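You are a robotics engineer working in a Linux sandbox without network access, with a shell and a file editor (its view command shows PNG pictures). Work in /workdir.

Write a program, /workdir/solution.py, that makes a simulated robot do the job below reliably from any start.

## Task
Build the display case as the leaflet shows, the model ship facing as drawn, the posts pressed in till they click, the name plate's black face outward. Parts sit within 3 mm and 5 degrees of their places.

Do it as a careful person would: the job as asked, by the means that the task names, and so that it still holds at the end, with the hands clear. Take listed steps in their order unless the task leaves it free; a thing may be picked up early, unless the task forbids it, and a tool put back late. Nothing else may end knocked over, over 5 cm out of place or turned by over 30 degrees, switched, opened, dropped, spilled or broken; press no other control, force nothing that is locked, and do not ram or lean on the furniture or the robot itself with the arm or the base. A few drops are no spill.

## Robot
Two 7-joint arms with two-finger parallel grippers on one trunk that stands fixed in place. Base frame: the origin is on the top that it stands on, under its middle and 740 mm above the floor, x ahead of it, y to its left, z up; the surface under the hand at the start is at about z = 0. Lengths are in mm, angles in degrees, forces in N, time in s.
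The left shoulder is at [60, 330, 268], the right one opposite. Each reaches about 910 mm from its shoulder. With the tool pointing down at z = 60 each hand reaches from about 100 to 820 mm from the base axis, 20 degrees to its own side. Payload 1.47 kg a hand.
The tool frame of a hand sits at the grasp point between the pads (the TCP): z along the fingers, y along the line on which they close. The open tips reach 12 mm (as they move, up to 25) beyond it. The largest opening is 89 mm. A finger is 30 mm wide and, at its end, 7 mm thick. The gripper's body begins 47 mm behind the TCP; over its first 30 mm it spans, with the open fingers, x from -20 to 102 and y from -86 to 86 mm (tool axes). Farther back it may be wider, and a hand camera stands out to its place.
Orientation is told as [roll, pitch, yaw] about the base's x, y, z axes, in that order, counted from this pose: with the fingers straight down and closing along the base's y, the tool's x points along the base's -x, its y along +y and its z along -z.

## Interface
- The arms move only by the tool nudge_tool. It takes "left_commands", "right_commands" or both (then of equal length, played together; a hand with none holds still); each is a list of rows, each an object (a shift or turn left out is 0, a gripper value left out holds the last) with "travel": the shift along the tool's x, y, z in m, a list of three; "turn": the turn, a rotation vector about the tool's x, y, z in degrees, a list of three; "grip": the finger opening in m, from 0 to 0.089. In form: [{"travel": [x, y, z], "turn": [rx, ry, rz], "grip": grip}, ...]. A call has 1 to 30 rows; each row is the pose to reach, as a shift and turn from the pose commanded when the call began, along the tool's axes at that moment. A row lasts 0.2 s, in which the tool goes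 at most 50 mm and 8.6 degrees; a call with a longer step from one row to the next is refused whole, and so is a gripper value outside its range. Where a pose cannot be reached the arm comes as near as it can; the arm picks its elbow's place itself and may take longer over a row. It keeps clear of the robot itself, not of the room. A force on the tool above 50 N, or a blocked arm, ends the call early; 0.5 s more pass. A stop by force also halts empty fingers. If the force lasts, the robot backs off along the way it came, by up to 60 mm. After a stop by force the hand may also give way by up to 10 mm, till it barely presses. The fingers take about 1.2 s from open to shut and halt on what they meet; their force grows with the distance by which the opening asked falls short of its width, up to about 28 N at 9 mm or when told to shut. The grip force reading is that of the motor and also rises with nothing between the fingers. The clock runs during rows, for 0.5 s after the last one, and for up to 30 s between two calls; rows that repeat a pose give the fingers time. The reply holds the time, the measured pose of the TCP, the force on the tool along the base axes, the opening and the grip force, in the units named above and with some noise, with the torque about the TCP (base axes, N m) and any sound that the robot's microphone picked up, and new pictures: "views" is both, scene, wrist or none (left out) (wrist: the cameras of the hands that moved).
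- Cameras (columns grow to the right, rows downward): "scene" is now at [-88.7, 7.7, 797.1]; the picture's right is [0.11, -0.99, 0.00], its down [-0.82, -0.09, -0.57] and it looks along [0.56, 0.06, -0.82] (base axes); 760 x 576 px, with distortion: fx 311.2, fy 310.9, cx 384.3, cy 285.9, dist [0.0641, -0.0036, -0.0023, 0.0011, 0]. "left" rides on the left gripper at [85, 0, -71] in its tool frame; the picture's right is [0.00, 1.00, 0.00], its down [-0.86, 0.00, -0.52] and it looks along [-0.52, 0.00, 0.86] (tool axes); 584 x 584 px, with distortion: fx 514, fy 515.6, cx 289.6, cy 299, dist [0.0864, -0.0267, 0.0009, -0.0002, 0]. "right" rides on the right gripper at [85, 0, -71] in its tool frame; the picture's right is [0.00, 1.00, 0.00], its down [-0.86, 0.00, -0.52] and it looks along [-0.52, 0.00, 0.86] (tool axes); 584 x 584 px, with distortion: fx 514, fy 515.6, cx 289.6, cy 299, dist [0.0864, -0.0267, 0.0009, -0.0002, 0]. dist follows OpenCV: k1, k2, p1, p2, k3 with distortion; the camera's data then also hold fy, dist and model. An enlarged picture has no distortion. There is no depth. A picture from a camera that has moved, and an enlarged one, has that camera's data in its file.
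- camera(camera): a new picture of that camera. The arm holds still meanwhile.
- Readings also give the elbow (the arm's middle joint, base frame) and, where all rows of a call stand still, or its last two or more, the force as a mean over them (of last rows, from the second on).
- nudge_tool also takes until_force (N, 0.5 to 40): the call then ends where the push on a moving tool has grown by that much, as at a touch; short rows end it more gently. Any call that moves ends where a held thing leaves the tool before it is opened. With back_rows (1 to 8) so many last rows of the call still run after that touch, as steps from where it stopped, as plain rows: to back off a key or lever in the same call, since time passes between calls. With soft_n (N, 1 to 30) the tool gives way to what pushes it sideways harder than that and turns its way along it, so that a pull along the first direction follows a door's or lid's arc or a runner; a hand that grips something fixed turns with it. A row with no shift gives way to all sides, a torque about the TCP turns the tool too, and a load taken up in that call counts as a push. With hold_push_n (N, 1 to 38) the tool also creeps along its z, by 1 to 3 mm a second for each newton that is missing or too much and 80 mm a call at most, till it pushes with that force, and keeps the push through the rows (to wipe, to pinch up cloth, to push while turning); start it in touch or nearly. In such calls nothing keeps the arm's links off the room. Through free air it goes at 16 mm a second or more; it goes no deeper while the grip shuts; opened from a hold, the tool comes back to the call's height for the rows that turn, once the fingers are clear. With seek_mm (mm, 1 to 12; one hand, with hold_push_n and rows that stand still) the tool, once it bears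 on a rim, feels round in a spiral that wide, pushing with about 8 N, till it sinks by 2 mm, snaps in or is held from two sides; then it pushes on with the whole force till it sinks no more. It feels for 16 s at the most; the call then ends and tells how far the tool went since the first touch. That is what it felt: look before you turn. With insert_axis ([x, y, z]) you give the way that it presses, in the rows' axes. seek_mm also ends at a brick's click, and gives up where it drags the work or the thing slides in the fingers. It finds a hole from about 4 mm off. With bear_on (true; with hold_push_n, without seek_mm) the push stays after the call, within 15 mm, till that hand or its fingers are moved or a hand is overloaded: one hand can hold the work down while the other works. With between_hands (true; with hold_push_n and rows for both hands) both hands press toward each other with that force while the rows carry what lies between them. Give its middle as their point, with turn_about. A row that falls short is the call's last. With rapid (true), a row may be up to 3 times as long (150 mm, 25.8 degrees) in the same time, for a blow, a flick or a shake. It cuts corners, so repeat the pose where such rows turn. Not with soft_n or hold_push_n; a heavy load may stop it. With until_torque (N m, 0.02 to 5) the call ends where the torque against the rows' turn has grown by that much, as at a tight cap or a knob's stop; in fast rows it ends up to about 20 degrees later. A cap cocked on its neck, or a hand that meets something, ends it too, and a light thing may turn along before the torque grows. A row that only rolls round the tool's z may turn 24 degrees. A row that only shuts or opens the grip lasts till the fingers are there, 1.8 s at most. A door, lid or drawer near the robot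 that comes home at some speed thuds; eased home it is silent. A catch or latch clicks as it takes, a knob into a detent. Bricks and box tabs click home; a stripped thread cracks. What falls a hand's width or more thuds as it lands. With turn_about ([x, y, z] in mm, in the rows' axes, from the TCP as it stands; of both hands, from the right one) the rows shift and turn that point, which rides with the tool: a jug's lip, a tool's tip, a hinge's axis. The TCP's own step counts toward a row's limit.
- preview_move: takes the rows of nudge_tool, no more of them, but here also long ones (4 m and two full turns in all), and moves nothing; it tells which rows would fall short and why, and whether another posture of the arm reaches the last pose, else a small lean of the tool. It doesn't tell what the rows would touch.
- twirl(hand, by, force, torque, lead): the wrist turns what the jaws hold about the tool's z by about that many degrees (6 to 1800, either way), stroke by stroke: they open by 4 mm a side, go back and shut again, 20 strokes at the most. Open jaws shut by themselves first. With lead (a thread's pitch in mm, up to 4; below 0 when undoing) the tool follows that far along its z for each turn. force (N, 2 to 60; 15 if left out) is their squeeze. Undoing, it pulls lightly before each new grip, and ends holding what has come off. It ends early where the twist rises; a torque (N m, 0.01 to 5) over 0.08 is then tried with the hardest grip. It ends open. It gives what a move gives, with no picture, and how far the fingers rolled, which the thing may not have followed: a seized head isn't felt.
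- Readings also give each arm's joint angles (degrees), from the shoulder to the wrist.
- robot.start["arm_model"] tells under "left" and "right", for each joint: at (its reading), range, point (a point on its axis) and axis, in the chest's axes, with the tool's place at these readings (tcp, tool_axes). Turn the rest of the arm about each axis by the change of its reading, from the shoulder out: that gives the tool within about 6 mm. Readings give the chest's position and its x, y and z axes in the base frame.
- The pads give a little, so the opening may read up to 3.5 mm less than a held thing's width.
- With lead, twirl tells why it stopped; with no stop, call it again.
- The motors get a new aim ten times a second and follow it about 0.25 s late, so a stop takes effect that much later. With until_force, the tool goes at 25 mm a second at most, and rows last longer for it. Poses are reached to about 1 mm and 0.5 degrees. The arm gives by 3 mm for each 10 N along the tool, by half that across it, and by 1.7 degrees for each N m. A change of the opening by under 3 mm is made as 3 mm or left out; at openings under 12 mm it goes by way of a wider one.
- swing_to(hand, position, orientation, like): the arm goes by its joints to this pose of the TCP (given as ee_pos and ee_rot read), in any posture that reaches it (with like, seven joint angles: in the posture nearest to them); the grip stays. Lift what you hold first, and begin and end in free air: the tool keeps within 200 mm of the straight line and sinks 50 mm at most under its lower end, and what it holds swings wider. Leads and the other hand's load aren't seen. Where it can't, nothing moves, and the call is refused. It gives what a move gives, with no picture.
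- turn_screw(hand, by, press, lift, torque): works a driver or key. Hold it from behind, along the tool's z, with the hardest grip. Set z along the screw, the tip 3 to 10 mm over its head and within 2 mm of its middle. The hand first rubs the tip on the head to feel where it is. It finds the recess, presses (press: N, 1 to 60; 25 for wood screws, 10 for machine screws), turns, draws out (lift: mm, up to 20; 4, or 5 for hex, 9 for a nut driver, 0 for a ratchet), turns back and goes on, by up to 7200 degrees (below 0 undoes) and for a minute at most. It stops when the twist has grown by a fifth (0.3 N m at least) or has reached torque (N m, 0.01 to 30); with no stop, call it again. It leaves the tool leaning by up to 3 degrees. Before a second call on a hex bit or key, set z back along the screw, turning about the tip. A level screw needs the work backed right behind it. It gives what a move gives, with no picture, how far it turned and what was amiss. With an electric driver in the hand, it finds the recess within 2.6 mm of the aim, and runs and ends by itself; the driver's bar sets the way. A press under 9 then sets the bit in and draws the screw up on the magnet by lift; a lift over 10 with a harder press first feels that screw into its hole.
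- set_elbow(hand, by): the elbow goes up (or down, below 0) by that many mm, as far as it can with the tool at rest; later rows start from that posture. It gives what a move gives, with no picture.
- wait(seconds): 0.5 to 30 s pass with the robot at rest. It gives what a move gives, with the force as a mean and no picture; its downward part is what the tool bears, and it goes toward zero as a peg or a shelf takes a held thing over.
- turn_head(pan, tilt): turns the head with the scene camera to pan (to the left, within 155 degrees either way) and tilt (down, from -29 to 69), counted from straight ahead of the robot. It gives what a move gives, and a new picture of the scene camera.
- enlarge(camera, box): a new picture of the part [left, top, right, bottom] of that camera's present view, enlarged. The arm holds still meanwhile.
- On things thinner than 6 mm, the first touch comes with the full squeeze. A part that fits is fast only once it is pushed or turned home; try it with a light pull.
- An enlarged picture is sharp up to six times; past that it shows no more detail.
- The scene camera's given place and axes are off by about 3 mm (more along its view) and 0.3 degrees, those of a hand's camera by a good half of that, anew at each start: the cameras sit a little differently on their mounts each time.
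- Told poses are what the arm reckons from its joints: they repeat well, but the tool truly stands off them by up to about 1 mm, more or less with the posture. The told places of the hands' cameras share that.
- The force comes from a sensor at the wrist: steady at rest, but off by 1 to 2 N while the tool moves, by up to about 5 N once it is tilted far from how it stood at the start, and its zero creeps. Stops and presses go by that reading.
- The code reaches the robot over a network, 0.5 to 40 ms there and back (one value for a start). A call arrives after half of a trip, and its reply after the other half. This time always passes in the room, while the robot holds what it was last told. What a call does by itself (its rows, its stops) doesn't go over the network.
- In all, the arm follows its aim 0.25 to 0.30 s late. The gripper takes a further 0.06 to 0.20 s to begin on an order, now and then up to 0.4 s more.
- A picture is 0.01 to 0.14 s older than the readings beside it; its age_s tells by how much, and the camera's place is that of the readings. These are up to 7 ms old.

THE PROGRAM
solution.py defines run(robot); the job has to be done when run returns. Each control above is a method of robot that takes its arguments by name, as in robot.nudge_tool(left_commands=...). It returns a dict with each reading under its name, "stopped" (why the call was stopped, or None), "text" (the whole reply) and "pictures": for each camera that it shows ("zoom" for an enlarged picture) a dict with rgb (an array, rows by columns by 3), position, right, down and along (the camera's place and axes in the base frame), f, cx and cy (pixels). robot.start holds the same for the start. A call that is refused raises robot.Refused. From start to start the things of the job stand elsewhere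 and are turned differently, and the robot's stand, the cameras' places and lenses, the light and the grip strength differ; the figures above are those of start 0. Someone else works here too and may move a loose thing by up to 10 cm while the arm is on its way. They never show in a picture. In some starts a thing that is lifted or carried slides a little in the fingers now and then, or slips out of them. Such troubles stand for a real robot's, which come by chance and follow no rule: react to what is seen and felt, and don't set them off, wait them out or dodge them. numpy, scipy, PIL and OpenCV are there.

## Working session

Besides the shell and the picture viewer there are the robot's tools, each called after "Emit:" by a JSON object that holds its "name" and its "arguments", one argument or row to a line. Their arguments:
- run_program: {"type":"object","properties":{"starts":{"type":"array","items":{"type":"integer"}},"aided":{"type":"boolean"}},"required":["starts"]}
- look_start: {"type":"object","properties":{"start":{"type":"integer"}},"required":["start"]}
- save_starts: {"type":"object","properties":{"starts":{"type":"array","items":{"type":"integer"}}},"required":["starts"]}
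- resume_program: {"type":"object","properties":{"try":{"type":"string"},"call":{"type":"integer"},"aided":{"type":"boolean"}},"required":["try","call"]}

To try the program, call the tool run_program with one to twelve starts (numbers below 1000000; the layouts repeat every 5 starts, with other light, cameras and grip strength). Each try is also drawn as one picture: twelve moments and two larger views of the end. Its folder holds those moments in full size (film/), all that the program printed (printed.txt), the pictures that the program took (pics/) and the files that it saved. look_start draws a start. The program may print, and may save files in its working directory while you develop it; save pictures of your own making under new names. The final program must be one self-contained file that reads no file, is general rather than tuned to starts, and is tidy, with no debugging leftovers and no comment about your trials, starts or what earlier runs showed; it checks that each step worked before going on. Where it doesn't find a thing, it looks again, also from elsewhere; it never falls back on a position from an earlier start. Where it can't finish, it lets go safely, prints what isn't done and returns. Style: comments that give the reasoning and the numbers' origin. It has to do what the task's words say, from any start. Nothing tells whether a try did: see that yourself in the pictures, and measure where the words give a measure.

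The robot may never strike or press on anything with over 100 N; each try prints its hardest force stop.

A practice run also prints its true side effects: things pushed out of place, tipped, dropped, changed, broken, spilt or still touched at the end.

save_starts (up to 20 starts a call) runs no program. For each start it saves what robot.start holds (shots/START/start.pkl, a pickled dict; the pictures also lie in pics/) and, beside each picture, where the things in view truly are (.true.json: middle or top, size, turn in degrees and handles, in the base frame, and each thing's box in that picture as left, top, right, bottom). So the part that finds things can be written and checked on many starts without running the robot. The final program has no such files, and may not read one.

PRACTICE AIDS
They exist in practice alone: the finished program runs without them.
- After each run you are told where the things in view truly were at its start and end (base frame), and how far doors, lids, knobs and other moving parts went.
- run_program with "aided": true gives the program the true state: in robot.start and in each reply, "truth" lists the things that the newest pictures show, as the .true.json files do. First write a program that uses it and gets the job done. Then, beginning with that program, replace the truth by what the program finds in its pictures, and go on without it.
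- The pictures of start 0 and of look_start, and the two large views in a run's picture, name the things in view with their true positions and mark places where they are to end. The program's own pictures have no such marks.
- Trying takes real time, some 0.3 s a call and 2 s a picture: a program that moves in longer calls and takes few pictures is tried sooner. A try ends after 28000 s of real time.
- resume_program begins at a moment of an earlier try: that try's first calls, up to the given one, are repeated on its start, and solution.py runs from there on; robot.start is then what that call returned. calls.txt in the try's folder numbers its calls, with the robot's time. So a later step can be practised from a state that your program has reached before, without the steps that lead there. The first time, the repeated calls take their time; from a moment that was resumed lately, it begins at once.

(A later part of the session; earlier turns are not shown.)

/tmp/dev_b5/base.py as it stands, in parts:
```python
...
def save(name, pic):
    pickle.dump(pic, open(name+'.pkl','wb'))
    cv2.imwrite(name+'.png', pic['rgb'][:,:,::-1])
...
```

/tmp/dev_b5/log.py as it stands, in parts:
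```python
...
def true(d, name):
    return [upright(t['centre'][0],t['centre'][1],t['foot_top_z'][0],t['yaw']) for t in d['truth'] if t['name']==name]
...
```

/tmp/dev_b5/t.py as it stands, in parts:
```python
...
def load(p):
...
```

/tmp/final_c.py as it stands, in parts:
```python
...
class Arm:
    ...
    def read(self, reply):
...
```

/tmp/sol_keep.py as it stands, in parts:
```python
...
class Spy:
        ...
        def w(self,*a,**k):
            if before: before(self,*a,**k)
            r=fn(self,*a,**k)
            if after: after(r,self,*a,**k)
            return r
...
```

View /tmp/m76.png

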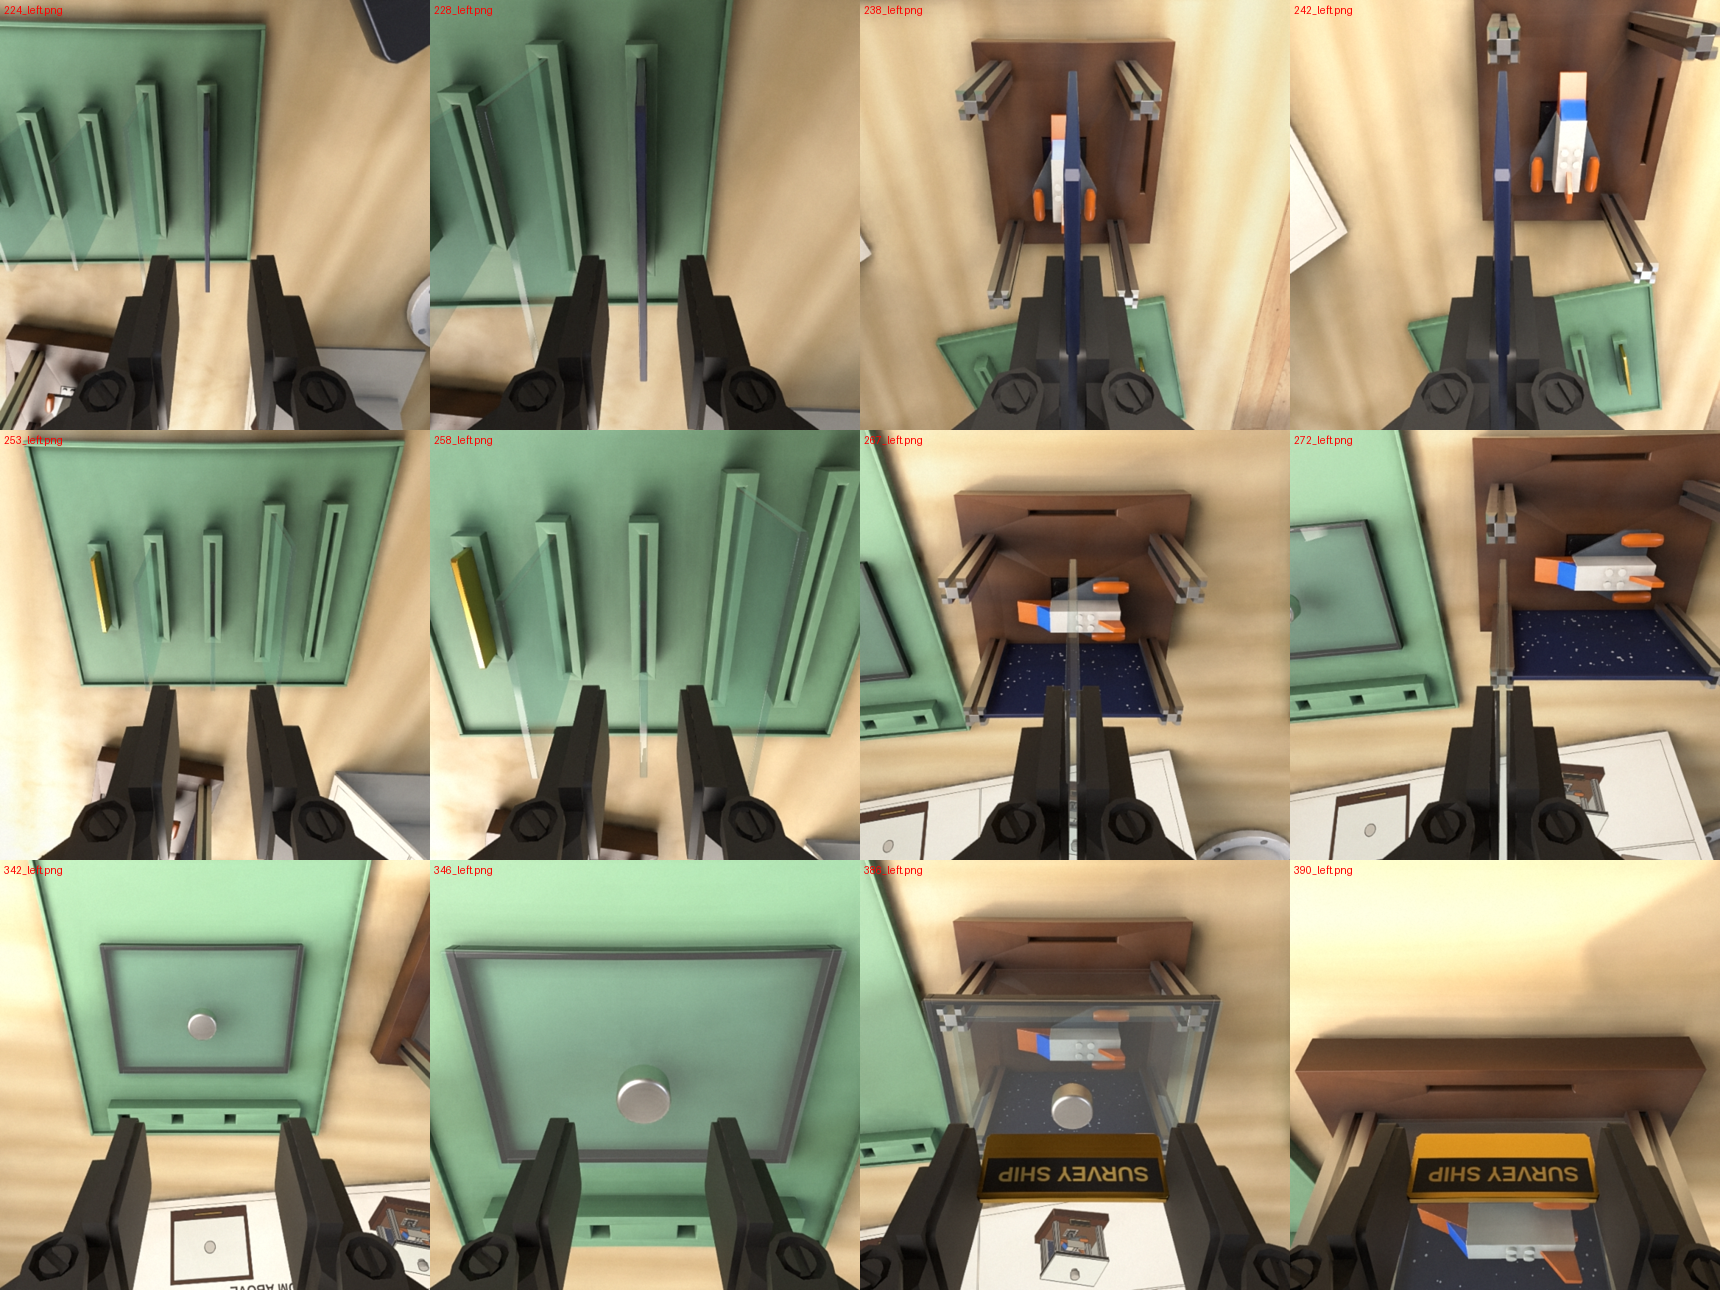

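```bash
cd /workdir; ls; ls runs | sed 's/_start.*//' | uniq -c | tr '\n' ' '; ls shots | head -30 | tr '\n' ' '; python3 - <<'E'
import json,glob
for s in range(5):
    for f in glob.glob(f'shots/{s}/**/*scene*.true.json',recursive=True)[:1]:
        d=json.load(open(f))
        things=d if isinstance(d,list) else d.get('things',d)
        for t in things:
            if any(k in str(t.get('name')) for k in ('ship','leaflet','plinth')): print(s,t)
E
ls -t /tmp/*.png | head -20
```

```text
dev
pics
runs
shots
solution.py
start0
      1 002       1 003       5 004       1 005       1 006       1 007       1 008       1 009       4 010       6 011       2 012       5 013       5 014      10 015      12 016       8 017       1 018       1 019       2 020       2 021       4 022       1 023       1 024       4 025       4 026      12 027       4 028      12 029      12 030       8 031       1 032       6 033       6 034      12 035 0 1 10 11 12 13 14 15 16 17 18 19 2 3 4 5 6 7 8 9 0 {'name': 'plinth', 'centre': [438.0, 8.0, 11.0], 'size': [160.0, 134.0, 22.0], 'yaw': 95.0, 'tilt': 0, 'foot_top_z': [0.0, 22.0], 'box': [375, 270, 431, 312]}
0 {'name': 'model ship', 'centre': [546.0, 260.0, 35.0], 'size': [78.0, 48.0, 60.0], 'yaw': 87.0, 'tilt': 0, 'foot_top_z': [5.0, 65.0], 'box': [314, 245, 341, 261]}
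0 {'name': 'display case leaflet', 'centre': [188.0, 60.0, 133.0], 'size': [420.0, 193.0, 265.0], 'yaw': 90.0, 'tilt': 0, 'foot_top_z': [0.0, 265.0], 'box': [252, 328, 489, 422]}
1 {'name': 'plinth', 'centre': [480.0, 190.0, 11.0], 'size': [160.0, 134.0, 22.0], 'yaw': 42.0, 'tilt': 0, 'foot_top_z': [0.0, 22.0], 'box': [339, 233, 401, 288]}
1 {'name': 'model ship', 'centre': [699.0, 301.0, 35.0], 'size': [78.0, 48.0, 60.0], 'yaw': 48.0, 'tilt': 0, 'foot_top_z': [5.0, 65.0], 'box': [345, 194, 365, 212]}
1 {'name': 'display case leaflet', 'centre': [322.0, 489.0, 133.0], 'size': [420.0, 193.0, 265.0], 'yaw': 55.0, 'tilt': 0, 'foot_top_z': [0.0, 265.0], 'box': [157, 184, 327, 351]}
2 {'name': 'plinth', 'centre': [447.0, 121.0, 11.0], 'size': [160.0, 134.0, 22.0], 'yaw': 74.0, 'tilt': 0, 'foot_top_z': [0.0, 22.0], 'box': [420, 313, 475, 370]}
2 {'name': 'model ship', 'centre': [526.0, 363.0, 35.0], 'size': [78.0, 48.0, 60.0], 'yaw': 89.0, 'tilt': 0, 'foot_top_z': [5.0, 65.0]}
2 {'name': 'display case leaflet', 'centre': [165.0, -9.0, 133.0], 'size': [420.0, 193.0, 265.0], 'yaw': 90.0, 'tilt': 0, 'foot_top_z': [0.0, 265.0], 'box': [338, 415, 644, 585]}
3 {'name': 'plinth', 'centre': [408.0, 36.0, 11.0], 'size': [160.0, 134.0, 22.0], 'yaw': 96.0, 'tilt': 0, 'foot_top_z': [0.0, 22.0], 'box': [312, 305, 385, 366]}
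3 {'name': 'model ship', 'centre': [546.0, 263.0, 35.0], 'size': [78.0, 48.0, 60.0], 'yaw': 89.0, 'tilt': 0, 'foot_top_z': [5.0, 65.0], 'box': [241, 283, 273, 303]}
3 {'name': 'display case leaflet', 'centre': [178.0, 38.0, 133.0], 'size': [420.0, 193.0, 265.0], 'yaw': 95.0, 'tilt': 0, 'foot_top_z': [0.0, 265.0], 'box': [188, 372, 483, 508]}
4 {'name': 'plinth', 'centre': [395.0, -6.0, 11.0], 'size': [160.0, 134.0, 22.0], 'yaw': 93.0, 'tilt': 0, 'foot_top_z': [0.0, 22.0], 'box': [372, 306, 426, 347]}
4 {'name': 'model ship', 'centre': [520.0, 249.0, 35.0], 'size': [78.0, 48.0, 60.0], 'yaw': 85.0, 'tilt': 0, 'foot_top_z': [5.0, 65.0], 'box': [312, 280, 337, 295]}
4 {'name': 'display case leaflet', 'centre': [164.0, -40.0, 133.0], 'size': [420.0, 193.0, 265.0], 'yaw': 90.0, 'tilt': 0, 'foot_top_z': [0.0, 265.0], 'box': [301, 365, 539, 457]}
/tmp/m76.png
/tmp/a.png
/tmp/k1.png
/tmp/k0.png
/tmp/m.png
/tmp/o.png
/tmp/o2.png
/tmp/o1.png
/tmp/b.png
```

```bash
cd /workdir; for d in runs/002* runs/003* runs/004* runs/005* runs/006*; do echo "$d: $(ls $d/pics | grep png | tr '\n' ' ' | cut -c1-300)"; done; wc -l runs/002*/solution.py runs/003*/solution.py runs/004_start0/solution.py; cat runs/002*/solution.py | head -80; grep -n "^class \|^    def \|^def " solution.py | sed -n 1,140p | cut -c1-130
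```

```text
runs/002_start1: 000_left.png 000_right.png 000_scene.png 
runs/003_start0: 000_left.png 000_right.png 000_scene.png 005_right.png 006_zoom.png 007_zoom.png 008_zoom.png 009_zoom.png 010_scene.png 
runs/004_start0: 000_left.png 000_right.png 000_scene.png 
runs/004_start1: 000_left.png 000_right.png 000_scene.png 005_left.png 006_zoom.png 007_zoom.png 008_zoom.png 009_zoom.png 010_zoom.png 011_zoom.png 012_zoom.png 013_zoom.png 014_zoom.png 015_zoom.png 
runs/004_start2: 000_left.png 000_right.png 000_scene.png 005_right.png 006_zoom.png 007_zoom.png 008_zoom.png 009_zoom.png 010_zoom.png 011_zoom.png 012_zoom.png 013_zoom.png 014_zoom.png 015_zoom.png 
runs/004_start3: 000_left.png 000_right.png 000_scene.png 
runs/004_start4: 000_left.png 000_right.png 000_scene.png 005_right.png 006_zoom.png 007_zoom.png 008_zoom.png 009_zoom.png 010_zoom.png 011_zoom.png 012_zoom.png 013_zoom.png 014_zoom.png 015_zoom.png 
runs/005_start0: 000_left.png 000_right.png 000_scene.png 003_right.png 004_zoom.png 005_zoom.png 006_zoom.png 008_right.png 009_zoom.png 010_zoom.png 014_right.png 016_right.png 017_zoom.png 020_right.png 021_zoom.png 023_right.png 024_zoom.png 026_left.png 028_left.png 029_zoom.png 032_left.png 033_zoom.png 035_le
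runs/006_start0: 000_left.png 000_right.png 000_scene.png 007_scene.png 017_left.png 
  57 runs/003_start0/solution.py
  66 runs/004_start0/solution.py
 123 total
31:class Mishap(Exception):
35:class Hopeless(Mishap):
41:def pose(place=(0, 0, 0), axes=None):
49:def turned(vector):
54:def turn_of(axes):
58:def upright(x, y, z, yaw):
62:def hand_down(x, y, z, yaw, lean=0.0):
67:def offset(six):
71:def shifted(T, by):
75:def at_height(T, z):
79:def backed(T, by):
84:def raised(T, z):
89:def apply(T, points):
93:def inv(T):
97:def yaw_of(T):
101:def lean_of(T):
106:def wrap(angle, period=360.0):
110:def gap(A, B):
118:def boxed(half_x, half_y, low, high, x=0.0, y=0.0):
122:def set_at(T, boxes, margin=0.0):
126:def depth_in(boxes, points):
132:def free_way(movers, standing, way, start=-150.0):
136:    def spans(boxes):
160:def fingertip(width):
165:def hand_boxes(width, opening):
177:class Arm:
178:    def __init__(self, robot, side):
198:    def read(self, reply):
208:    def z(self):
213:    def forward(self, joints):
224:    def posture(self, T):
246:    def ease(self, T):
258:    def bearing(self, T):
265:    def rows(self, poses, grip=None, **options):
280:    def forget_aim(self):
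283:    def follow_aim(self, asked, stopped, pushed):
311:    def along_line(self, T, shares):
315:    def rows_needed(self, T, step):
319:    def line(self, T, step=40.0):
334:    def touch(self, T, force, step=5.0):
344:    def press(self, force):
347:    def grip(self, width):
350:    def go(self, T, step=40.0):
366:    def swing(self, T):
383:    def look(self):
398:class View:
401:    def __init__(self, picture):
413:    def eye(self):
416:    def pixels(self, points, T=None):
428:    def shows(self, points, margin=4, blockers=()):
439:    def slopes(self, blur):
446:    def flow(self):
452:    def blurred_flow(self, blur):
458:    def tinted(self):
469:    def sample(self, uv, picture=None):
476:def ring(points):
480:def frame_edges(x, y, half_x, half_y, z):
484:def box_edges(low, high, eye, outline_only=False):
499:def edge_points(view, T, shape, spacing=5.0):
517:def projected(view, T, points, along):
525:def edge_match(view, T, points, along, reach):
547:def fit(views, T, shape, freedom, reaches=(5, 3, 2, 1.5), pivot=np.eye(4), lens=(0,) * 6, trust=0.0):
557:    def placed(x):
560:    def misses(x):
594:def likeness(view, T, shape, shifts=np.zeros((1, 3))):
604:def sweep(view, poses, shape, ways, count=4):
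618:def rectangles(view, half_x, half_y, z, middle, radius, count):
662:def strange_edges(view, slopes, known):
675:def edge_field(views, flows, points):
677:    def outer(a, b):
694:def hunt(views, flows, shape, middle, attitudes, around, radius=105.0, count=120):
734:def hone(views, T, shape, middle, spread):
756:def glassiness(views, T, shape, middle):
775:def chain(*points):
779:def crosswise(half_y, *profile):
792:def mouths(slots):
797:def plinth_shape(eye):
801:def plinth_marks(eye):
806:def rack_shape(racks, slots):
810:def tray_shape(half_x, half_y, racks):
812:    def shape(eye):
819:def posts_in_rack(eye):
823:def ship_shape(eye):
840:def post_shape(eye):
854:def fallen_post_shape(eye):
865:def plate_shape(eye):
872:def plate_colours(views, T):
890:def night_sky(views, T):
897:def lid_shape(eye):
907:def fingers(T, width):
913:def walls(half_x, half_y, thick, high):
919:class Thing:
932:    def T(self):
937:class Part(Thing):
953:    def __post_init__(self):
970:    def flipped(self, T, axis):
975:def make_kit():
977:    def tray(name, half_x, half_y, racks, slots, marks=None):
994:    def from_above(x, z, yaws, leans=(0,)):
997:    def post(x, hole):
1005:    def pane(name, half, rack_y, x, y, yaw, clear=True):
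1050:def outlook(hand, point, height):
1059:class Builder:
1060:    def __init__(self, robot):
1068:    def held(self):
1073:    def loaded_shape(self, thing):
1083:    def floor(self, point):
1090:    def settle(self, thing, view, T, span=20.0):
1101:    def crowded(self, part, T):
1107:    def search(self, thing, view, middle, radius):
1125:    def scene(self, close_on=None, radius=0.0):
1137:    def survey(self, thing, middle, radius):
1158:    def look(self):
1166:    def follow(self, part, view):
1189:    def locate(self, thing, hand, at, height):
1209:    def still_there(self, thing, view):
1218:    def calibrate(self):
1237:    def travel(self, T, height):
1246:    def park(self, arm):
1249:    def swing(self, arm, T):
1262:    def plan(self, part):
1275:    def take_turn(self, arm):
1285:    def pick(self, part, grasp):
1312:    def check_side(self, part, view, T):
1322:    def close_on(self, part, arm, G, grasp, width):
1334:    def seated(self, part):
1338:    def carry(self, part):
1351:    def insert(self, part):
1380:    def release(self, part):
1386:    def press_home(self, part):
1405:    def inspect(self, part):
1417:    def fit_in(self, part):
1433:    def recover(self, part, again):
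1452:    def withdraw(self, arm, opening):
1460:    def give_up(self):
1476:    def build(self):
1512:class Hold:
1521:    def opening(self):
1524:    def boxes(self, T, margin=0.0):
1529:class Rescue:wc: 'runs/002*/solution.py': No such file or directory
cat: 'runs/002*/solution.py': No such file or directory
```

```bash
cd /workdir; cat runs/004_start0/solution.py; python3 - <<'E'
from PIL import Image, ImageDraw
fs=['runs/003_start0/pics/005_right.png','runs/004_start1/pics/005_left.png','runs/004_start2/pics/005_right.png','runs/004_start4/pics/005_right.png']
fs+=['runs/003_start0/pics/006_zoom.png','runs/004_start1/pics/006_zoom.png','runs/004_start2/pics/006_zoom.png','runs/004_start4/pics/006_zoom.png']
W=Image.new('RGB',(4*480,2*480))
for i,f in enumerate(fs):
    im=Image.open(f).convert('RGB'); im.thumbnail((480,480)); ImageDraw.Draw(im).text((4,4),f[5:],fill=(255,0,0)); W.paste(im,((i%4)*480,(i//4)*480))
W.save('/tmp/mleaf.png')
E
```

```text
import numpy as np, cv2, pickle
from scipy.spatial.transform import Rotation as Rot
R0 = np.diag([-1., 1., -1.])
def rot(rpy): return Rot.from_euler('xyz', rpy, degrees=True).as_matrix() @ R0
def rpy(R): return Rot.from_matrix(R @ R0.T).as_euler('xyz', degrees=True)
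class Arm:
    def __init__(s, robot, hand):
        s.r, s.h = robot, hand
        s.take(robot.start); s.sync()
    def take(s, d):
        s.d = d
        s.p = np.array(d[s.h+'_ee_pos']); s.R = rot(d[s.h+'_ee_rot'])
        s.f = np.array(d[s.h+'_contact_force']); s.w = d[s.h+'_grip_width']; s.q = d[s.h+'_joint angles']
    def sync(s): s.cp, s.cR = s.p.copy(), s.R.copy()
    def move(s, p=None, R=None, grip=None, step=40, rstep=8, hold=0, **kw):
        p = s.cp if p is None else np.array(p, float); R = s.cR if R is None else R
        while True:
            dp = s.cR.T @ (p - s.cp); rv = Rot.from_matrix(s.cR.T @ R).as_rotvec(degrees=True)
            n = max(1, int(np.ceil(max(np.linalg.norm(dp)/step, np.linalg.norm(rv)/rstep))))
            m = min(n, 30-hold)
            rows = []
            for i in list(range(1, m+1))+[m]*hold:
                row = dict(travel=list(dp*i/n/1000), turn=list(rv*i/n))
                if grip is not None: row['grip'] = grip/1000
                rows.append(row)
            d = s.r.nudge_tool(**{s.h+'_commands': rows}, **kw)
            s.cp = s.cp + s.cR @ dp*m/n; s.cR = s.cR @ Rot.from_rotvec(rv*m/n, degrees=True).as_matrix()
            s.take(d)
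            if d['stopped']: s.sync(); print('STOPPED', d['stopped']); return d
            if m == n: return d
    def swing(s, p, o, like=None):
        kw = {} if like is None else dict(like=like)
        d = s.r.swing_to(hand=s.h, position=list(map(float,p)), orientation=list(map(float,o)), **kw)
        s.take(d); s.cp, s.cR = np.array(p,float), rot(o); return d
def save(name, pic):
    pickle.dump(pic, open(name+'.pkl','wb'))
    cv2.imwrite(name+'.png', pic['rgb'][:,:,::-1])
def truth(robot, name):
    return [t for t in robot.start['truth'] if t['name']==name]
def Rz(a):
    a=np.radians(a); return np.array([[np.cos(a),-np.sin(a),0],[np.sin(a),np.cos(a),0],[0,0,1]])
def proj(pic, P):
    d = np.array(P)-pic['position']; z = d@pic['along']
    return np.array([d@pic['right']/z*pic['f']+pic['cx'], d@pic['down']/z*pic['f']+pic['cy']])
def run(robot):
    L, Rr = Arm(robot,'left'), Arm(robot,'right')
    lf = truth(robot,'display case leaflet')[0]
    c = np.array(lf['centre']); a = lf['yaw']-90
    A = L if c[1]>200 else Rr
    A.move([A.p[0],A.p[1],380])
    p = c + Rz(a)@np.array([250,0,0]); p[2]=370
    R = Rz(a+180) @ Rot.from_euler('y',-33,degrees=True).as_matrix() @ R0
    if A is Rr: L.move([350,420,380])
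    else: Rr.move([400,-200,350])
    d = A.swing(p, rpy(R)); print(d['text'])
    pic = robot.camera(camera=A.h)['pictures'][A.h]; save('leaf', pic)
    # sheet: bottom edge ~ +96 from centre at z=0, top z=265
    bot = c + Rz(a)@np.array([96,0,0]); bot[2]=3
    top = c + Rz(a)@np.array([-42,0,0]); top[2]=263
    side = Rz(a)@np.array([0,1.,0])
    k=0
    for v,us in [(0.74,[-150,-50,50,150]),(0.46,[-150,-50,50,150]),(0.17,[-100,100])]:
        for u in us:
            q = proj(pic, bot+(top-bot)*v+side*u); r=65
            b=[max(0,q[0]-r),max(0,q[1]-r),min(584,q[0]+r),min(584,q[1]+r)]
            d = robot.enlarge(camera=A.h, box=[int(x) for x in b]); k+=1; save(f'leaf{k}', d['pictures']['zoom'])
```

View /tmp/mleaf.png

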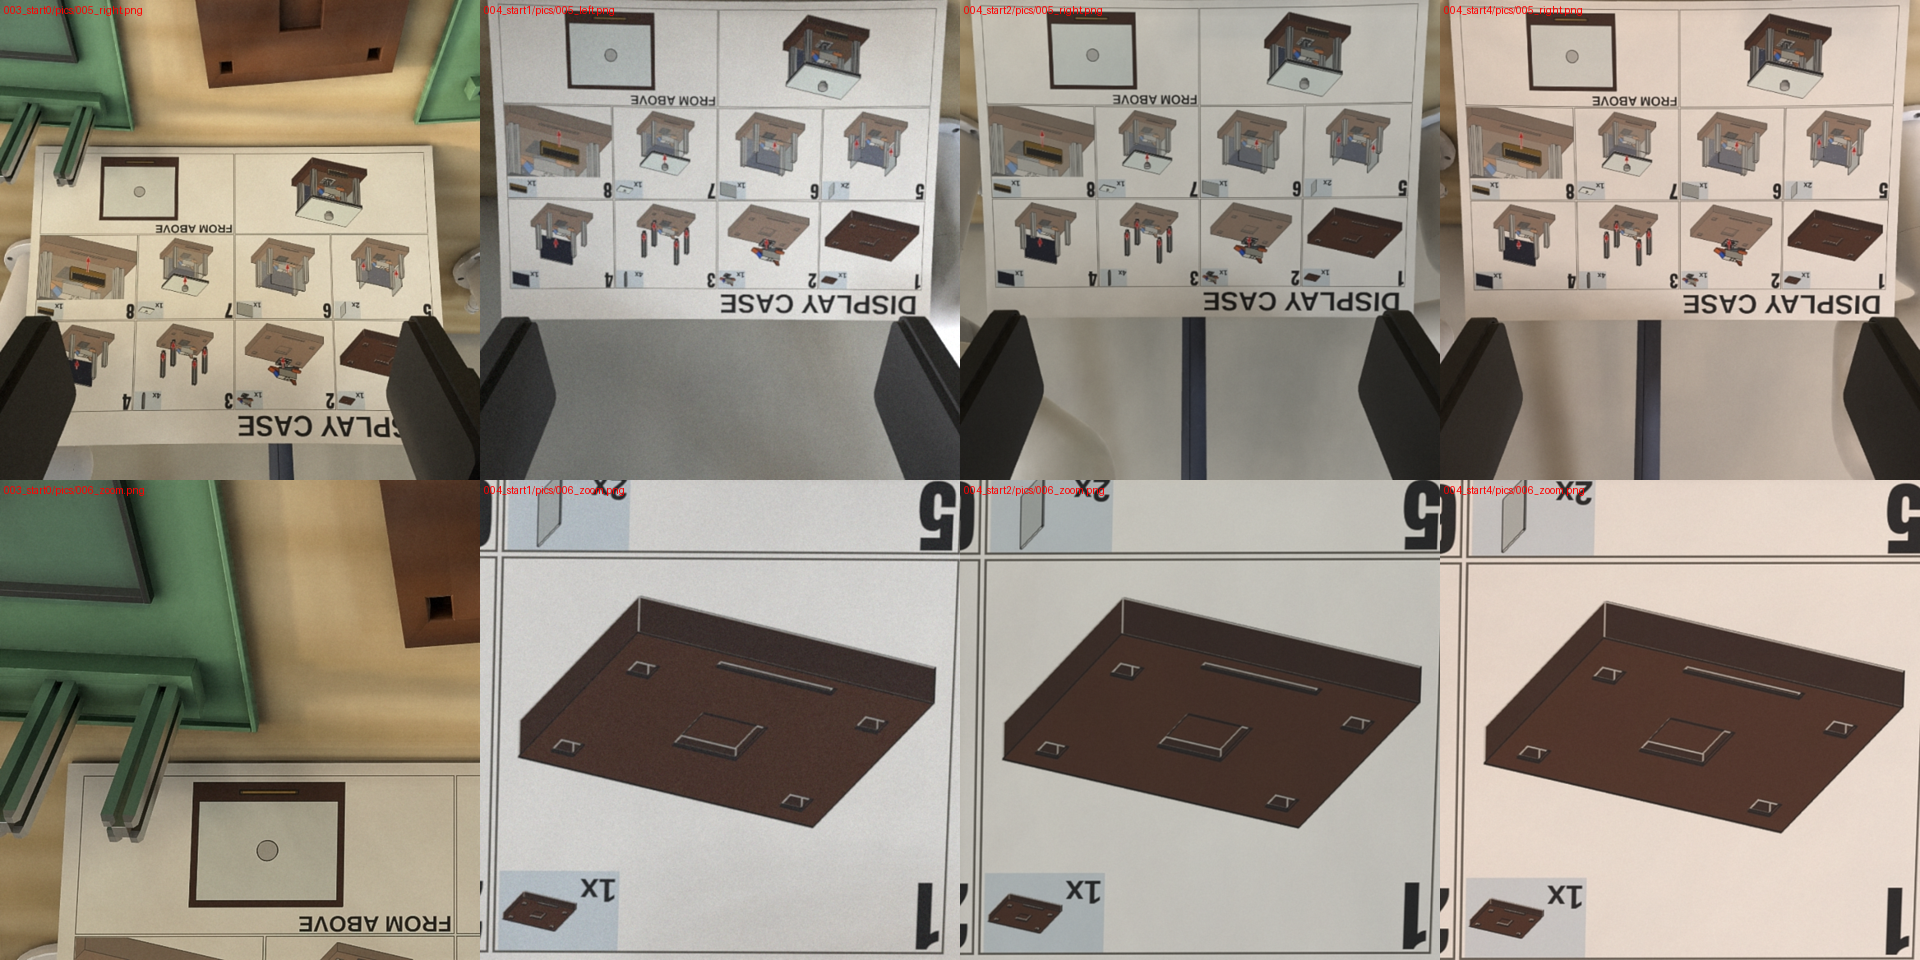

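```bash
cd /workdir; python3 - <<'E'
import json,glob,numpy as np,cv2
from PIL import Image, ImageDraw
def Rz(a):
    a=np.radians(a); return np.array([[np.cos(a),-np.sin(a),0],[np.sin(a),np.cos(a),0],[0,0,1]])
print(open('runs/035_start78/pics/000_left.json').read()[:600])
c=np.array([178.,38,133]); a=5
bot=c+Rz(a)@np.array([96,0,0]); bot[2]=3
top=c+Rz(a)@np.array([-42,0,0]); top[2]=263
side=Rz(a)@np.array([0,1.,0])
out=[]
for name,(v,u) in dict(step2=(0.74,-50),done=(0.17,-100)).items():
  q=bot+(top-bot)*v+side*u
  cands=[]
  for f in glob.glob('runs/0[23]*_start*/pics/*.json'):
    s=int(f.split('_start')[1].split('/')[0])
    if s%5!=3 or not ('left' in f or 'right' in f) or 'true' in f: continue
    d=json.load(open(f))
    try: p=np.array(d['position']);r=np.array(d['right']);dn=np.array(d['down']);al=np.array(d['along'])
    except Exception as e: continue
    z=(q-p)@al
    if z<50: continue
    fx=d.get('f',d.get('fx'));x=(q-p)@r/z*fx+d['cx'];y=(q-p)@dn/z*fx+d['cy']
    n=np.cross(side,top-bot);n/=np.linalg.norm(n)
    cosv=abs(n@(q-p))/np.linalg.norm(q-p)
    if 40<x<544 and 40<y<560 and (y<330 or 200<x<384): cands.append((cosv/z,f,x,y,z))
  cands.sort(reverse=True); print(name,len(cands),cands[:2])
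  for _,f,x,y,z in cands[:4]:
    r=55*514/z
    im=Image.open(f.replace('.json','.png')).convert('RGB').crop((int(x-r),int(y-r),int(x+r),int(y+r))).resize((400,400),Image.LANCZOS).rotate(180)
    ImageDraw.Draw(im).text((4,4),f[5:],fill=(255,0,0)); out.append(im)
for f in ['runs/004_start1/pics/007_zoom.png','runs/004_start2/pics/007_zoom.png','runs/004_start4/pics/007_zoom.png',sorted(glob.glob('runs/035_start78/pics/*_left.png')+glob.glob('runs/035_start78/pics/*_right.png'))[-1]]:
    im=Image.open(f).convert('RGB').resize((400,400)).rotate(180); ImageDraw.Draw(im).text((4,4),f[5:],fill=(255,0,0)); out.append(im)
W=Image.new('RGB',(1600,400*((len(out)+3)//4)))
for i,im in enumerate(out): W.paste(im,((i%4)*400,(i//4)*400))
W.save('/tmp/mleaf3.png')
E
```

```text
{"position": [324.7, 216.5, 322.1], "right": [0.0038, 1.0, 0.0012], "down": [0.8551, -0.0038, 0.5184], "along": [0.5184, -0.0009, -0.8551], "f": 514.0, "cx": 289.6, "cy": 299.0, "fy": 515.6, "dist": [0.0864, -0.0267, 0.0009, -0.0002, 0], "model": "radial", "age_s": 0.043}
step2 0 []
done 67 [(np.float64(0.003086312410383828), 'runs/034_start13/pics/568_left.json', np.float64(303.15441916565305), np.float64(456.13578047879076), np.float64(312.127859341176)), (np.float64(0.0030836269955545905), 'runs/034_start13/pics/553_left.json', np.float64(305.7781123691931), np.float64(458.3441417253729), np.float64(312.09086306749043))]
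```

View /tmp/mleaf3.png

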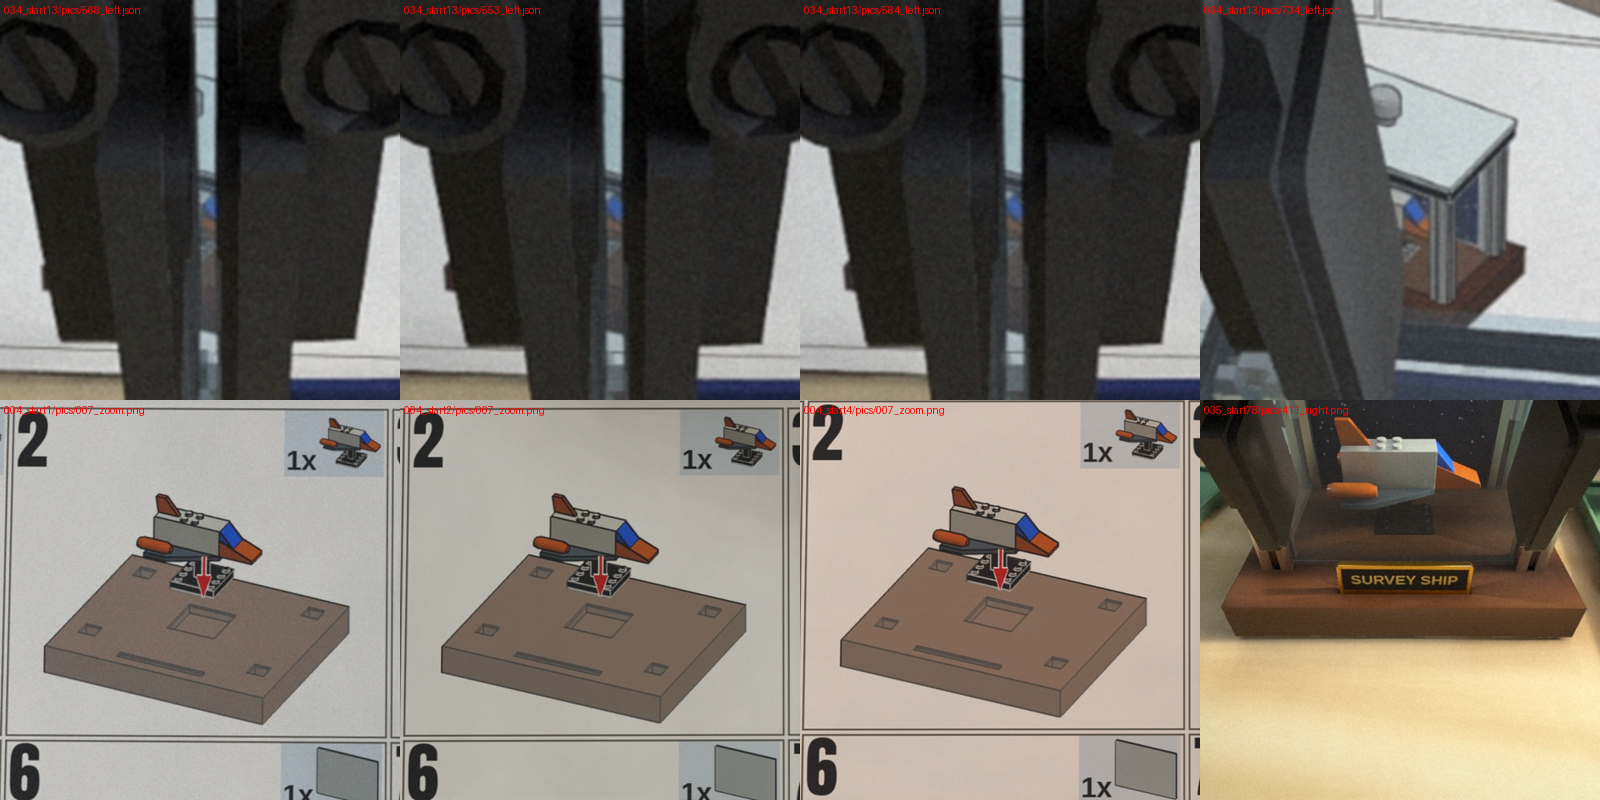

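```bash
cd /workdir; cat > /tmp/ends.py <<'E'
import numpy as np
# start: plinth, backdrop, wide, narrow, narrow, plate, ship, lid, 4 posts  (x, y, z, yaw) from the practice report
D={72:"449 121 11 74;402 134 67 74;482 111 67 74;460 182 67 164;425 63 67 164;503 106 26 74;443 124 46 74;443 123 122 74;385 75 62 74;419 194 62 74;465 52 62 74;500 171 62 74",
73:"408 35 11 96;359 30 67 96;443 40 67 96;395 96 67 6;408 -28 67 6;464 42 26 96;401 36 46 96;402 34 122 96;366 -32 62 6;352 91 62 6;449 -23 62 96;436 101 62 96",
74:"395 -7 11 93;347 -9 67 93;430 -5 67 93;386 55 67 3;392 -69 67 3;451 -3 26 93;389 -6 46 93;389 -7 122 93;350 -71 62 3;343 52 62 3;434 -67 62 3;427 57 62 93",
75:"438 7 11 95;390 3 67 95;473 11 67 95;426 68 67 5;436 -55 67 5;494 12 26 95;431 8 46 95;432 6 122 95;395 -59 62 5;384 65 62 95;479 -52 62 5;468 72 62 95",
76:"480 190 11 42;447 226 67 -138;503 163 67 -138;521 236 67 132;429 153 67 132;518 148 26 42;476 195 46 42;476 195 122 42;401 185 62 42;494 267 62 42;458 122 62 42;550 205 62 42",
77:"446 120 11 74;399 133 67 74;480 111 67 74;457 181 67 164;423 62 67 164;500 105 26 74;440 123 46 74;440 122 122 74;382 74 62 74;416 193 62 74;463 51 62 74;497 170 62 74",
78:"408 35 11 96;360 29 67 96;443 39 67 96;395 96 67 6;408 -27 67 6;464 42 26 96;402 36 46 96;402 34 122 96;367 -32 62 6;353 92 62 7;450 -22 62 6;436 101 62 96",
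79:"395 -7 11 93;346 -9 67 93;430 -5 67 93;385 55 67 3;392 -69 67 3;451 -4 26 93;388 -6 46 93;389 -8 122 93;350 -72 62 3;343 52 62 3;433 -67 62 3;427 57 62 93",
80:"438 7 11 95;390 3 67 95;473 11 67 95;426 69 67 5;437 -55 67 5;494 13 26 95;431 8 46 95;432 6 122 95;395 -59 62 5;384 65 62 95;479 -51 62 5;468 72 62 95",
81:"481 190 11 42;449 226 67 -138;504 164 67 -138;523 236 67 132;430 154 67 132;518 148 26 42;477 196 46 42;477 195 122 42;402 185 62 42;494 268 62 42;458 123 62 42;550 205 62 42",
82:"447 121 11 74;400 135 67 73;480 112 67 73;458 182 67 163;422 64 67 164;500 106 26 73;441 124 46 74;440 124 122 73;382 76 62 -17;417 195 62 74;463 52 62 73;498 171 62 73",
83:"409 35 11 97;360 30 67 97;444 40 67 96;395 96 67 7;409 -27 67 6;465 41 26 97;402 36 46 96;402 34 122 97;367 -32 62 7;353 91 62 7;451 -22 62 7;436 101 62 97"}
want=[(0,49,0,180),(0,-35,0,180),(62,7,90,180),(-62,7,90,180),(0,-56,0,360),(1,7,0,360),(0,7,0,180),(-62,49,0,90),(62,49,0,90),(-62,-35,0,90),(62,-35,0,90)]
for s,t in D.items():
    v=np.array([[float(x) for x in r.split()] for r in t.split(';')]); a=np.radians(v[0,3]); R=np.array([[np.cos(a),np.sin(a)],[-np.sin(a),np.cos(a)]])
    e=[np.linalg.norm(R@(p[:2]-v[0,:2])-w[:2]) for p,w in zip(v[1:],want)]
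    y=[abs((p[3]-v[0,3]-w[2]+w[3]/2)%w[3]-w[3]/2) for p,w in zip(v[1:],want)]
    print(s,'max off %.1f mm, %.0f deg'%(max(e),max(y)),v[1:,2])
E
python3 /tmp/ends.py; head -5 runs/035_start73/calls.txt | cut -c1-200; for s in 72 73 74 75 76 77 78 79 80 81 82 83; do echo "$s clicks $(grep -c -i click runs/035_start$s/calls.txt) thuds $(grep -c -i thud runs/035_start$s/calls.txt) left: $(grep -n -i 'left the tool' runs/035_start$s/calls.txt | cut -c1-80)"; done
python3 - <<'E'
from PIL import Image, ImageDraw
import glob
W=Image.new('RGB',(1600,1200))
for i,s in enumerate(range(72,84)):
    f=sorted(glob.glob(f'runs/035_start{s}/pics/*_left.png')+glob.glob(f'runs/035_start{s}/pics/*_right.png'))[-1]
    im=Image.open(f).convert('RGB').resize((400,400)).rotate(180); ImageDraw.Draw(im).text((4,385),f[5:],fill=(255,0,0)); W.paste(im,((i%4)*400,(i//4)*400))
W.save('/tmp/mend.png')
E
sed -n 1285,1508p solution.py
```

```text
72 max off 0.8 mm, 0 deg [ 67.  67.  67.  67.  26.  46. 122.  62.  62.  62.  62.]
73 max off 1.4 mm, 0 deg [ 67.  67.  67.  67.  26.  46. 122.  62.  62.  62.  62.]
74 max off 1.3 mm, 0 deg [ 67.  67.  67.  67.  26.  46. 122.  62.  62.  62.  62.]
75 max off 1.0 mm, 0 deg [ 67.  67.  67.  67.  26.  46. 122.  62.  62.  62.  62.]
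76 max off 1.1 mm, 0 deg [ 67.  67.  67.  67.  26.  46. 122.  62.  62.  62.  62.]
77 max off 0.9 mm, 0 deg [ 67.  67.  67.  67.  26.  46. 122.  62.  62.  62.  62.]
78 max off 1.3 mm, 1 deg [ 67.  67.  67.  67.  26.  46. 122.  62.  62.  62.  62.]
79 max off 1.2 mm, 0 deg [ 67.  67.  67.  67.  26.  46. 122.  62.  62.  62.  62.]
80 max off 1.1 mm, 0 deg [ 67.  67.  67.  67.  26.  46. 122.  62.  62.  62.  62.]
81 max off 0.9 mm, 0 deg [ 67.  67.  67.  67.  26.  46. 122.  62.  62.  62.  62.]
82 max off 1.4 mm, 1 deg [ 67.  67.  67.  67.  26.  46. 122.  62.  62.  62.  62.]
83 max off 1.1 mm, 1 deg [ 67.  67.  67.  67.  26.  46. 122.  62.  62.  62.  62.]
1 1.6 s nudge_tool
2 5.3 s swing_to
3 6.8 s nudge_tool
4 10.4 s swing_to
5 10.4 s camera
72 clicks 0 thuds 0 left: 
73 clicks 0 thuds 0 left: 
74 clicks 0 thuds 0 left: 
75 clicks 0 thuds 0 left: 
76 clicks 0 thuds 0 left: 
77 clicks 0 thuds 0 left: 
78 clicks 0 thuds 0 left: 
79 clicks 0 thuds 0 left: 
80 clicks 0 thuds 0 left: 
81 clicks 0 thuds 0 left: 
82 clicks 0 thuds 0 left: 
83 clicks 0 thuds 0 left: 
    def pick(self, part, grasp):
        arm, stand = self.arm, part.holder or part
        height = max(part.clear, 225)
        arm.grip(part.opening)
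        self.swing(arm, outlook(part.T @ grasp, part.T[:3, 3], height))
        self.locate(stand, part.T @ grasp, (inv(stand.T) @ part.T)[:3, 3], height)
        self.travel(backed(part.T @ grasp, 45), part.clear)
        view = self.look()
        T = part.T
        if part.shape:
            if part.holder in (self.post_tray, self.pane_tray):
                view.blockers += [(stand.T, *rack) for rack in stand.shape(UP)[1]]
            T, support = self.settle(part, view, T, span=5)
            if support < FAIR:
                raise Mishap(f"the {part.name} is not where it was")
        elif not self.still_there(stand, view):
            raise Mishap(f"the {stand.name} is not where it was")
        else:
            T = part.T
        self.check_side(part, view, T)
        G = T @ grasp
        arm.line(backed(G, 40))
        if arm.touch(G, 8) and gap(arm.T, G)[0] > 3:
            raise Mishap(f"the fingers met something on the way to the {part.name}")
        self.close_on(part, arm, G, grasp, part.width)
        arm.line(shifted(arm.aim, 20 * UP), step=8)

    def check_side(self, part, view, T):
        """The name plate's label must show where it would at T; if not, the plate has to be turned."""
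        if part.name != "name plate":
            return
        shares = [plate_colours([view], part.flipped(T, axis)) for axis in range(3)]
        shares[2] += 0.05       # in doubt, it stands upright
        if max(shares) > plate_colours([view], T) + 0.25:
            part.local, part.lost = part.flipped(part.local, np.argmax(shares)), part is self.held
            raise Mishap("the name plate is the wrong way round")

    def close_on(self, part, arm, G, grasp, width):
        """Shut the hand, which has been sent to G for this grasp."""
        arm.grip(0)
        if abs(arm.width - width) > 2:
            raise Mishap(f"the fingers closed to {arm.width} mm, not on the {part.name}")
        if not self.held:
            part.rest = part.T
        # The pads centre the part and square it to them; only its place along them is as found.
        off = inv(arm.T) @ G
        part.holder, part.local = arm, offset((off[0, 3], 0, off[2, 3], 0, turn_of(off)[1], 0)) @ inv(grasp)
        self.arm, arm.pinch, part.misses = arm, arm.width, 0

    def seated(self, part):
        """The hand's pose that has the held part in its seat; after each miss, a little to another side."""
        return self.plinth.T @ part.seat @ pose((*ASIDE[part.misses % len(ASIDE)], 0)) @ inv(part.local)

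    def carry(self, part):
        """Bring the part to 4 mm over its seat's mouth."""
        arm = self.arm
        for _ in range(3):
            self.locate(self.plinth, self.seated(part), (0, 0, 22), max(part.clear, 225))
            # The leaning hand comes in along its fingers, under the lid's edge; 25 mm leave room for a slide.
            self.travel(backed(shifted(self.seated(part), UP * (part.depth + 4)), 25), part.clear)
            view = self.look()
            if self.still_there(self.plinth, view):
                break
        self.check_side(part, view, part.T)
        arm.touch(shifted(self.seated(part), UP * (part.depth + 4)), 4)

    def insert(self, part):
        """Lower the part till it bears. One that lands on the mouth's bevel is led in by a firmer push."""
        arm, clicks = self.arm, self.arm.clicks
        enough = 4.0 if part.name == "post" else 2.5        # a post bears on its catch 1 to 2.5 mm over its seat

        def short():
            return arm.z - self.seated(part)[2, 3]

        for force in (5, 8, 12) if part.shape else (5, 7):      # more would tip a pane, unseen, in the fingers
            if short() > enough:
                arm.touch(shifted(self.seated(part), -4 * UP), force, step=3)
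        if short() > enough:
            self.look()     # it may only have slid in the fingers
        # A pane that went most of the way is in its grooves, and pressing on its top will tell the rest.
        if short() > (enough if part.shape else 35):
            over = short()
            part.misses += 1
            # The other hand is to see how it is held if it misses again and again, if a pane stops elsewhere
            # than on the posts' tops, or if the plate stops at all: its hand has little room by the lid.
            odd = part.name == "name plate" or (part.shape is None and abs(over - 91) > 2.5)
            part.lost = odd or (bool(part.across) and part.misses % 5 == 0)
            raise Mishap(f"the {part.name} stops {over:.0f} mm over its seat")
        part.down = abs(short()) < enough
        if part.name == "post":
            for force in (14, 18, 22):
                if arm.clicks == clicks:
                    arm.press(force)
            part.down = arm.clicks > clicks

    def release(self, part):
        arm = self.arm
        arm.grip(part.opening)
        part.holder, part.local, part.placed = self.plinth, part.seat, True
        arm.line(backed(arm.aim, 45), step=15)

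    def press_home(self, part):
        """Press on the part's top with the shut fingertips, which also tells its height."""
        arm, clicks = self.arm, self.arm.clicks
        top = 104 if part.name == "post" else 90
        T = hand_down(*apply(part.T, (0, 0, top + 25.1)), yaw_of(arm.aim) + 180)
        arm.go(at_height(arm.aim, T[2, 3] + 35))
        arm.grip(0)
        arm.go(shifted(T, 35 * UP))
        arm.touch(shifted(T, -4 * UP), 6)
        if part.name == "post":
            for force in (16, 22, 30):
                if arm.clicks == clicks:
                    arm.press(force)
        over = arm.z - T[2, 3]
        arm.line(shifted(arm.aim, 20 * UP), step=15)
        if abs(over) > 2.5:
            raise Mishap(f"the {part.name} does not go home")
        part.down = True

    def inspect(self, part):
        """See that a part sits in its seat (the task allows 3 mm and 5 degrees); if not, it is to be taken again."""
        for plinth_moved in (False, True):
            view = self.locate(self.plinth, self.arm.aim, (0, 0, 22), 225) if plinth_moved else self.look()
            T = self.settle(part, view, part.T, span=12)[0]
            T, support, _ = fit([view], T, part.shape, (2, 2, 1, 1, 1, 2), (3, 2, 1.5))
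            far, angle = gap(T, part.T)
            if support > FAIR and far < 2.5 and angle < 4:
                return
        part.placed = False
        raise Mishap(f"the {part.name} is not seen in its seat")

    def fit_in(self, part):
        if part.lost:
            Rescue(self, part).run()
        if not part.placed:
            if not self.held:
                arm, grasp, part.seat = self.plan(part)
                self.take_turn(arm)
                self.pick(part, grasp)
            self.carry(part)
            self.insert(part)
            self.release(part)
        if not part.down:
            self.press_home(part)
        if part.name in INSPECTED:
            self.inspect(part)

    def recover(self, part, again):
        """Get into a state from which the part can be tried again; again tells that this is not its first mishap."""
        arm = self.arm
        if self.held and abs(arm.width - arm.pinch) < 2:
            if arm.z < part.clear:
                arm.line(shifted(arm.aim, UP * min(part.depth + 5, part.clear - arm.z)), step=10)
            return
        if self.held:
            x, y, z = (inv(self.plinth.T @ part.seat) @ part.T)[:3, 3]
            if np.hypot(x, y) < 4 and z < part.depth - min(part.depth / 2, 15):     # it slipped within its seat
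                part.holder, part.local, part.placed = self.plinth, part.seat, True
                part.down = part.name in INSPECTED
            else:
                part.holder, part.local, part.lost = None, part.T, True
        elif again:
            part.holder, part.local, part.lost = None, part.T, True
            part.placed = part.down = False
        self.withdraw(arm, max(arm.width, part.opening))

    def withdraw(self, arm, opening):
        """Open the hand and draw it back along its fingers. Unless it is to work on from there, it is parked."""
        arm.grip(opening)
        with contextlib.suppress(Mishap):       # a part of the way will do
            arm.line(backed(arm.T, 60), step=15)
        if lean_of(arm.aim) > 20 or arm is not self.arm:
            self.park(arm)

    def give_up(self):
        """Set a held part down where it was taken from, and take the hands away."""
        part, arm = self.held, self.arm
        if part:
            T = part.rest @ inv(part.local)
            with contextlib.suppress(Mishap):
                self.swing(arm, at_height(T if lean_of(T) < 30 else raised(T, 0), HIGH))
            with contextlib.suppress(Mishap):
                arm.touch(at_height(arm.aim, 20), 5, step=10)
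            part.holder, part.local = None, part.T
            with contextlib.suppress(Mishap):
                self.withdraw(arm, min(arm.width + 20, 89))
        for arm in self.arms:
            with contextlib.suppress(Mishap):
                self.park(arm)

    def build(self):
        for arm in self.arms:
            arm.go(at_height(arm.aim, 340))     # over the leaflet, which is 265 mm high
            self.park(arm)
        for thing in self.stands:
            self.survey(thing, np.array([480.0, 0, 0]), 650)
        for part in self.parts:
            try:
                if part.T is None:
                    self.survey(part, self.post_tray.T[:3, 3], 220)
            except Mishap:      # then the hand's camera is to seek it, from that tray outward
                part.local, part.lost = self.post_tray.T, True
        # Each hand that has work to do is calibrated while the plinth is bare; the first to work goes last.
        needed = [self.plan(part)[0] for part in self.parts]
        for arm in sorted(set(needed), key=needed.index, reverse=True):
            self.take_turn(arm)
        for part in self.parts:
            for tries in range(1, 17):
                try:
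                    self.fit_in(part)
                    break
                except Mishap as mishap:
                    print(f"{part.name}: {mishap}")
                    if tries == 16 or isinstance(mishap, Hopeless):
                        raise
                    self.recover(part, again=tries > 1)
        self.park(self.arm)


# ---------------------------------------------------------------- a part that has fallen

MEETING = np.array([500.0, 0, 380])     # where a part changes hands: in easy reach of both, and over the leaflet
TINTED = ("narrow pane", "wide pane", "name plate")     # these are told from the racks' edges by their tint alone
```

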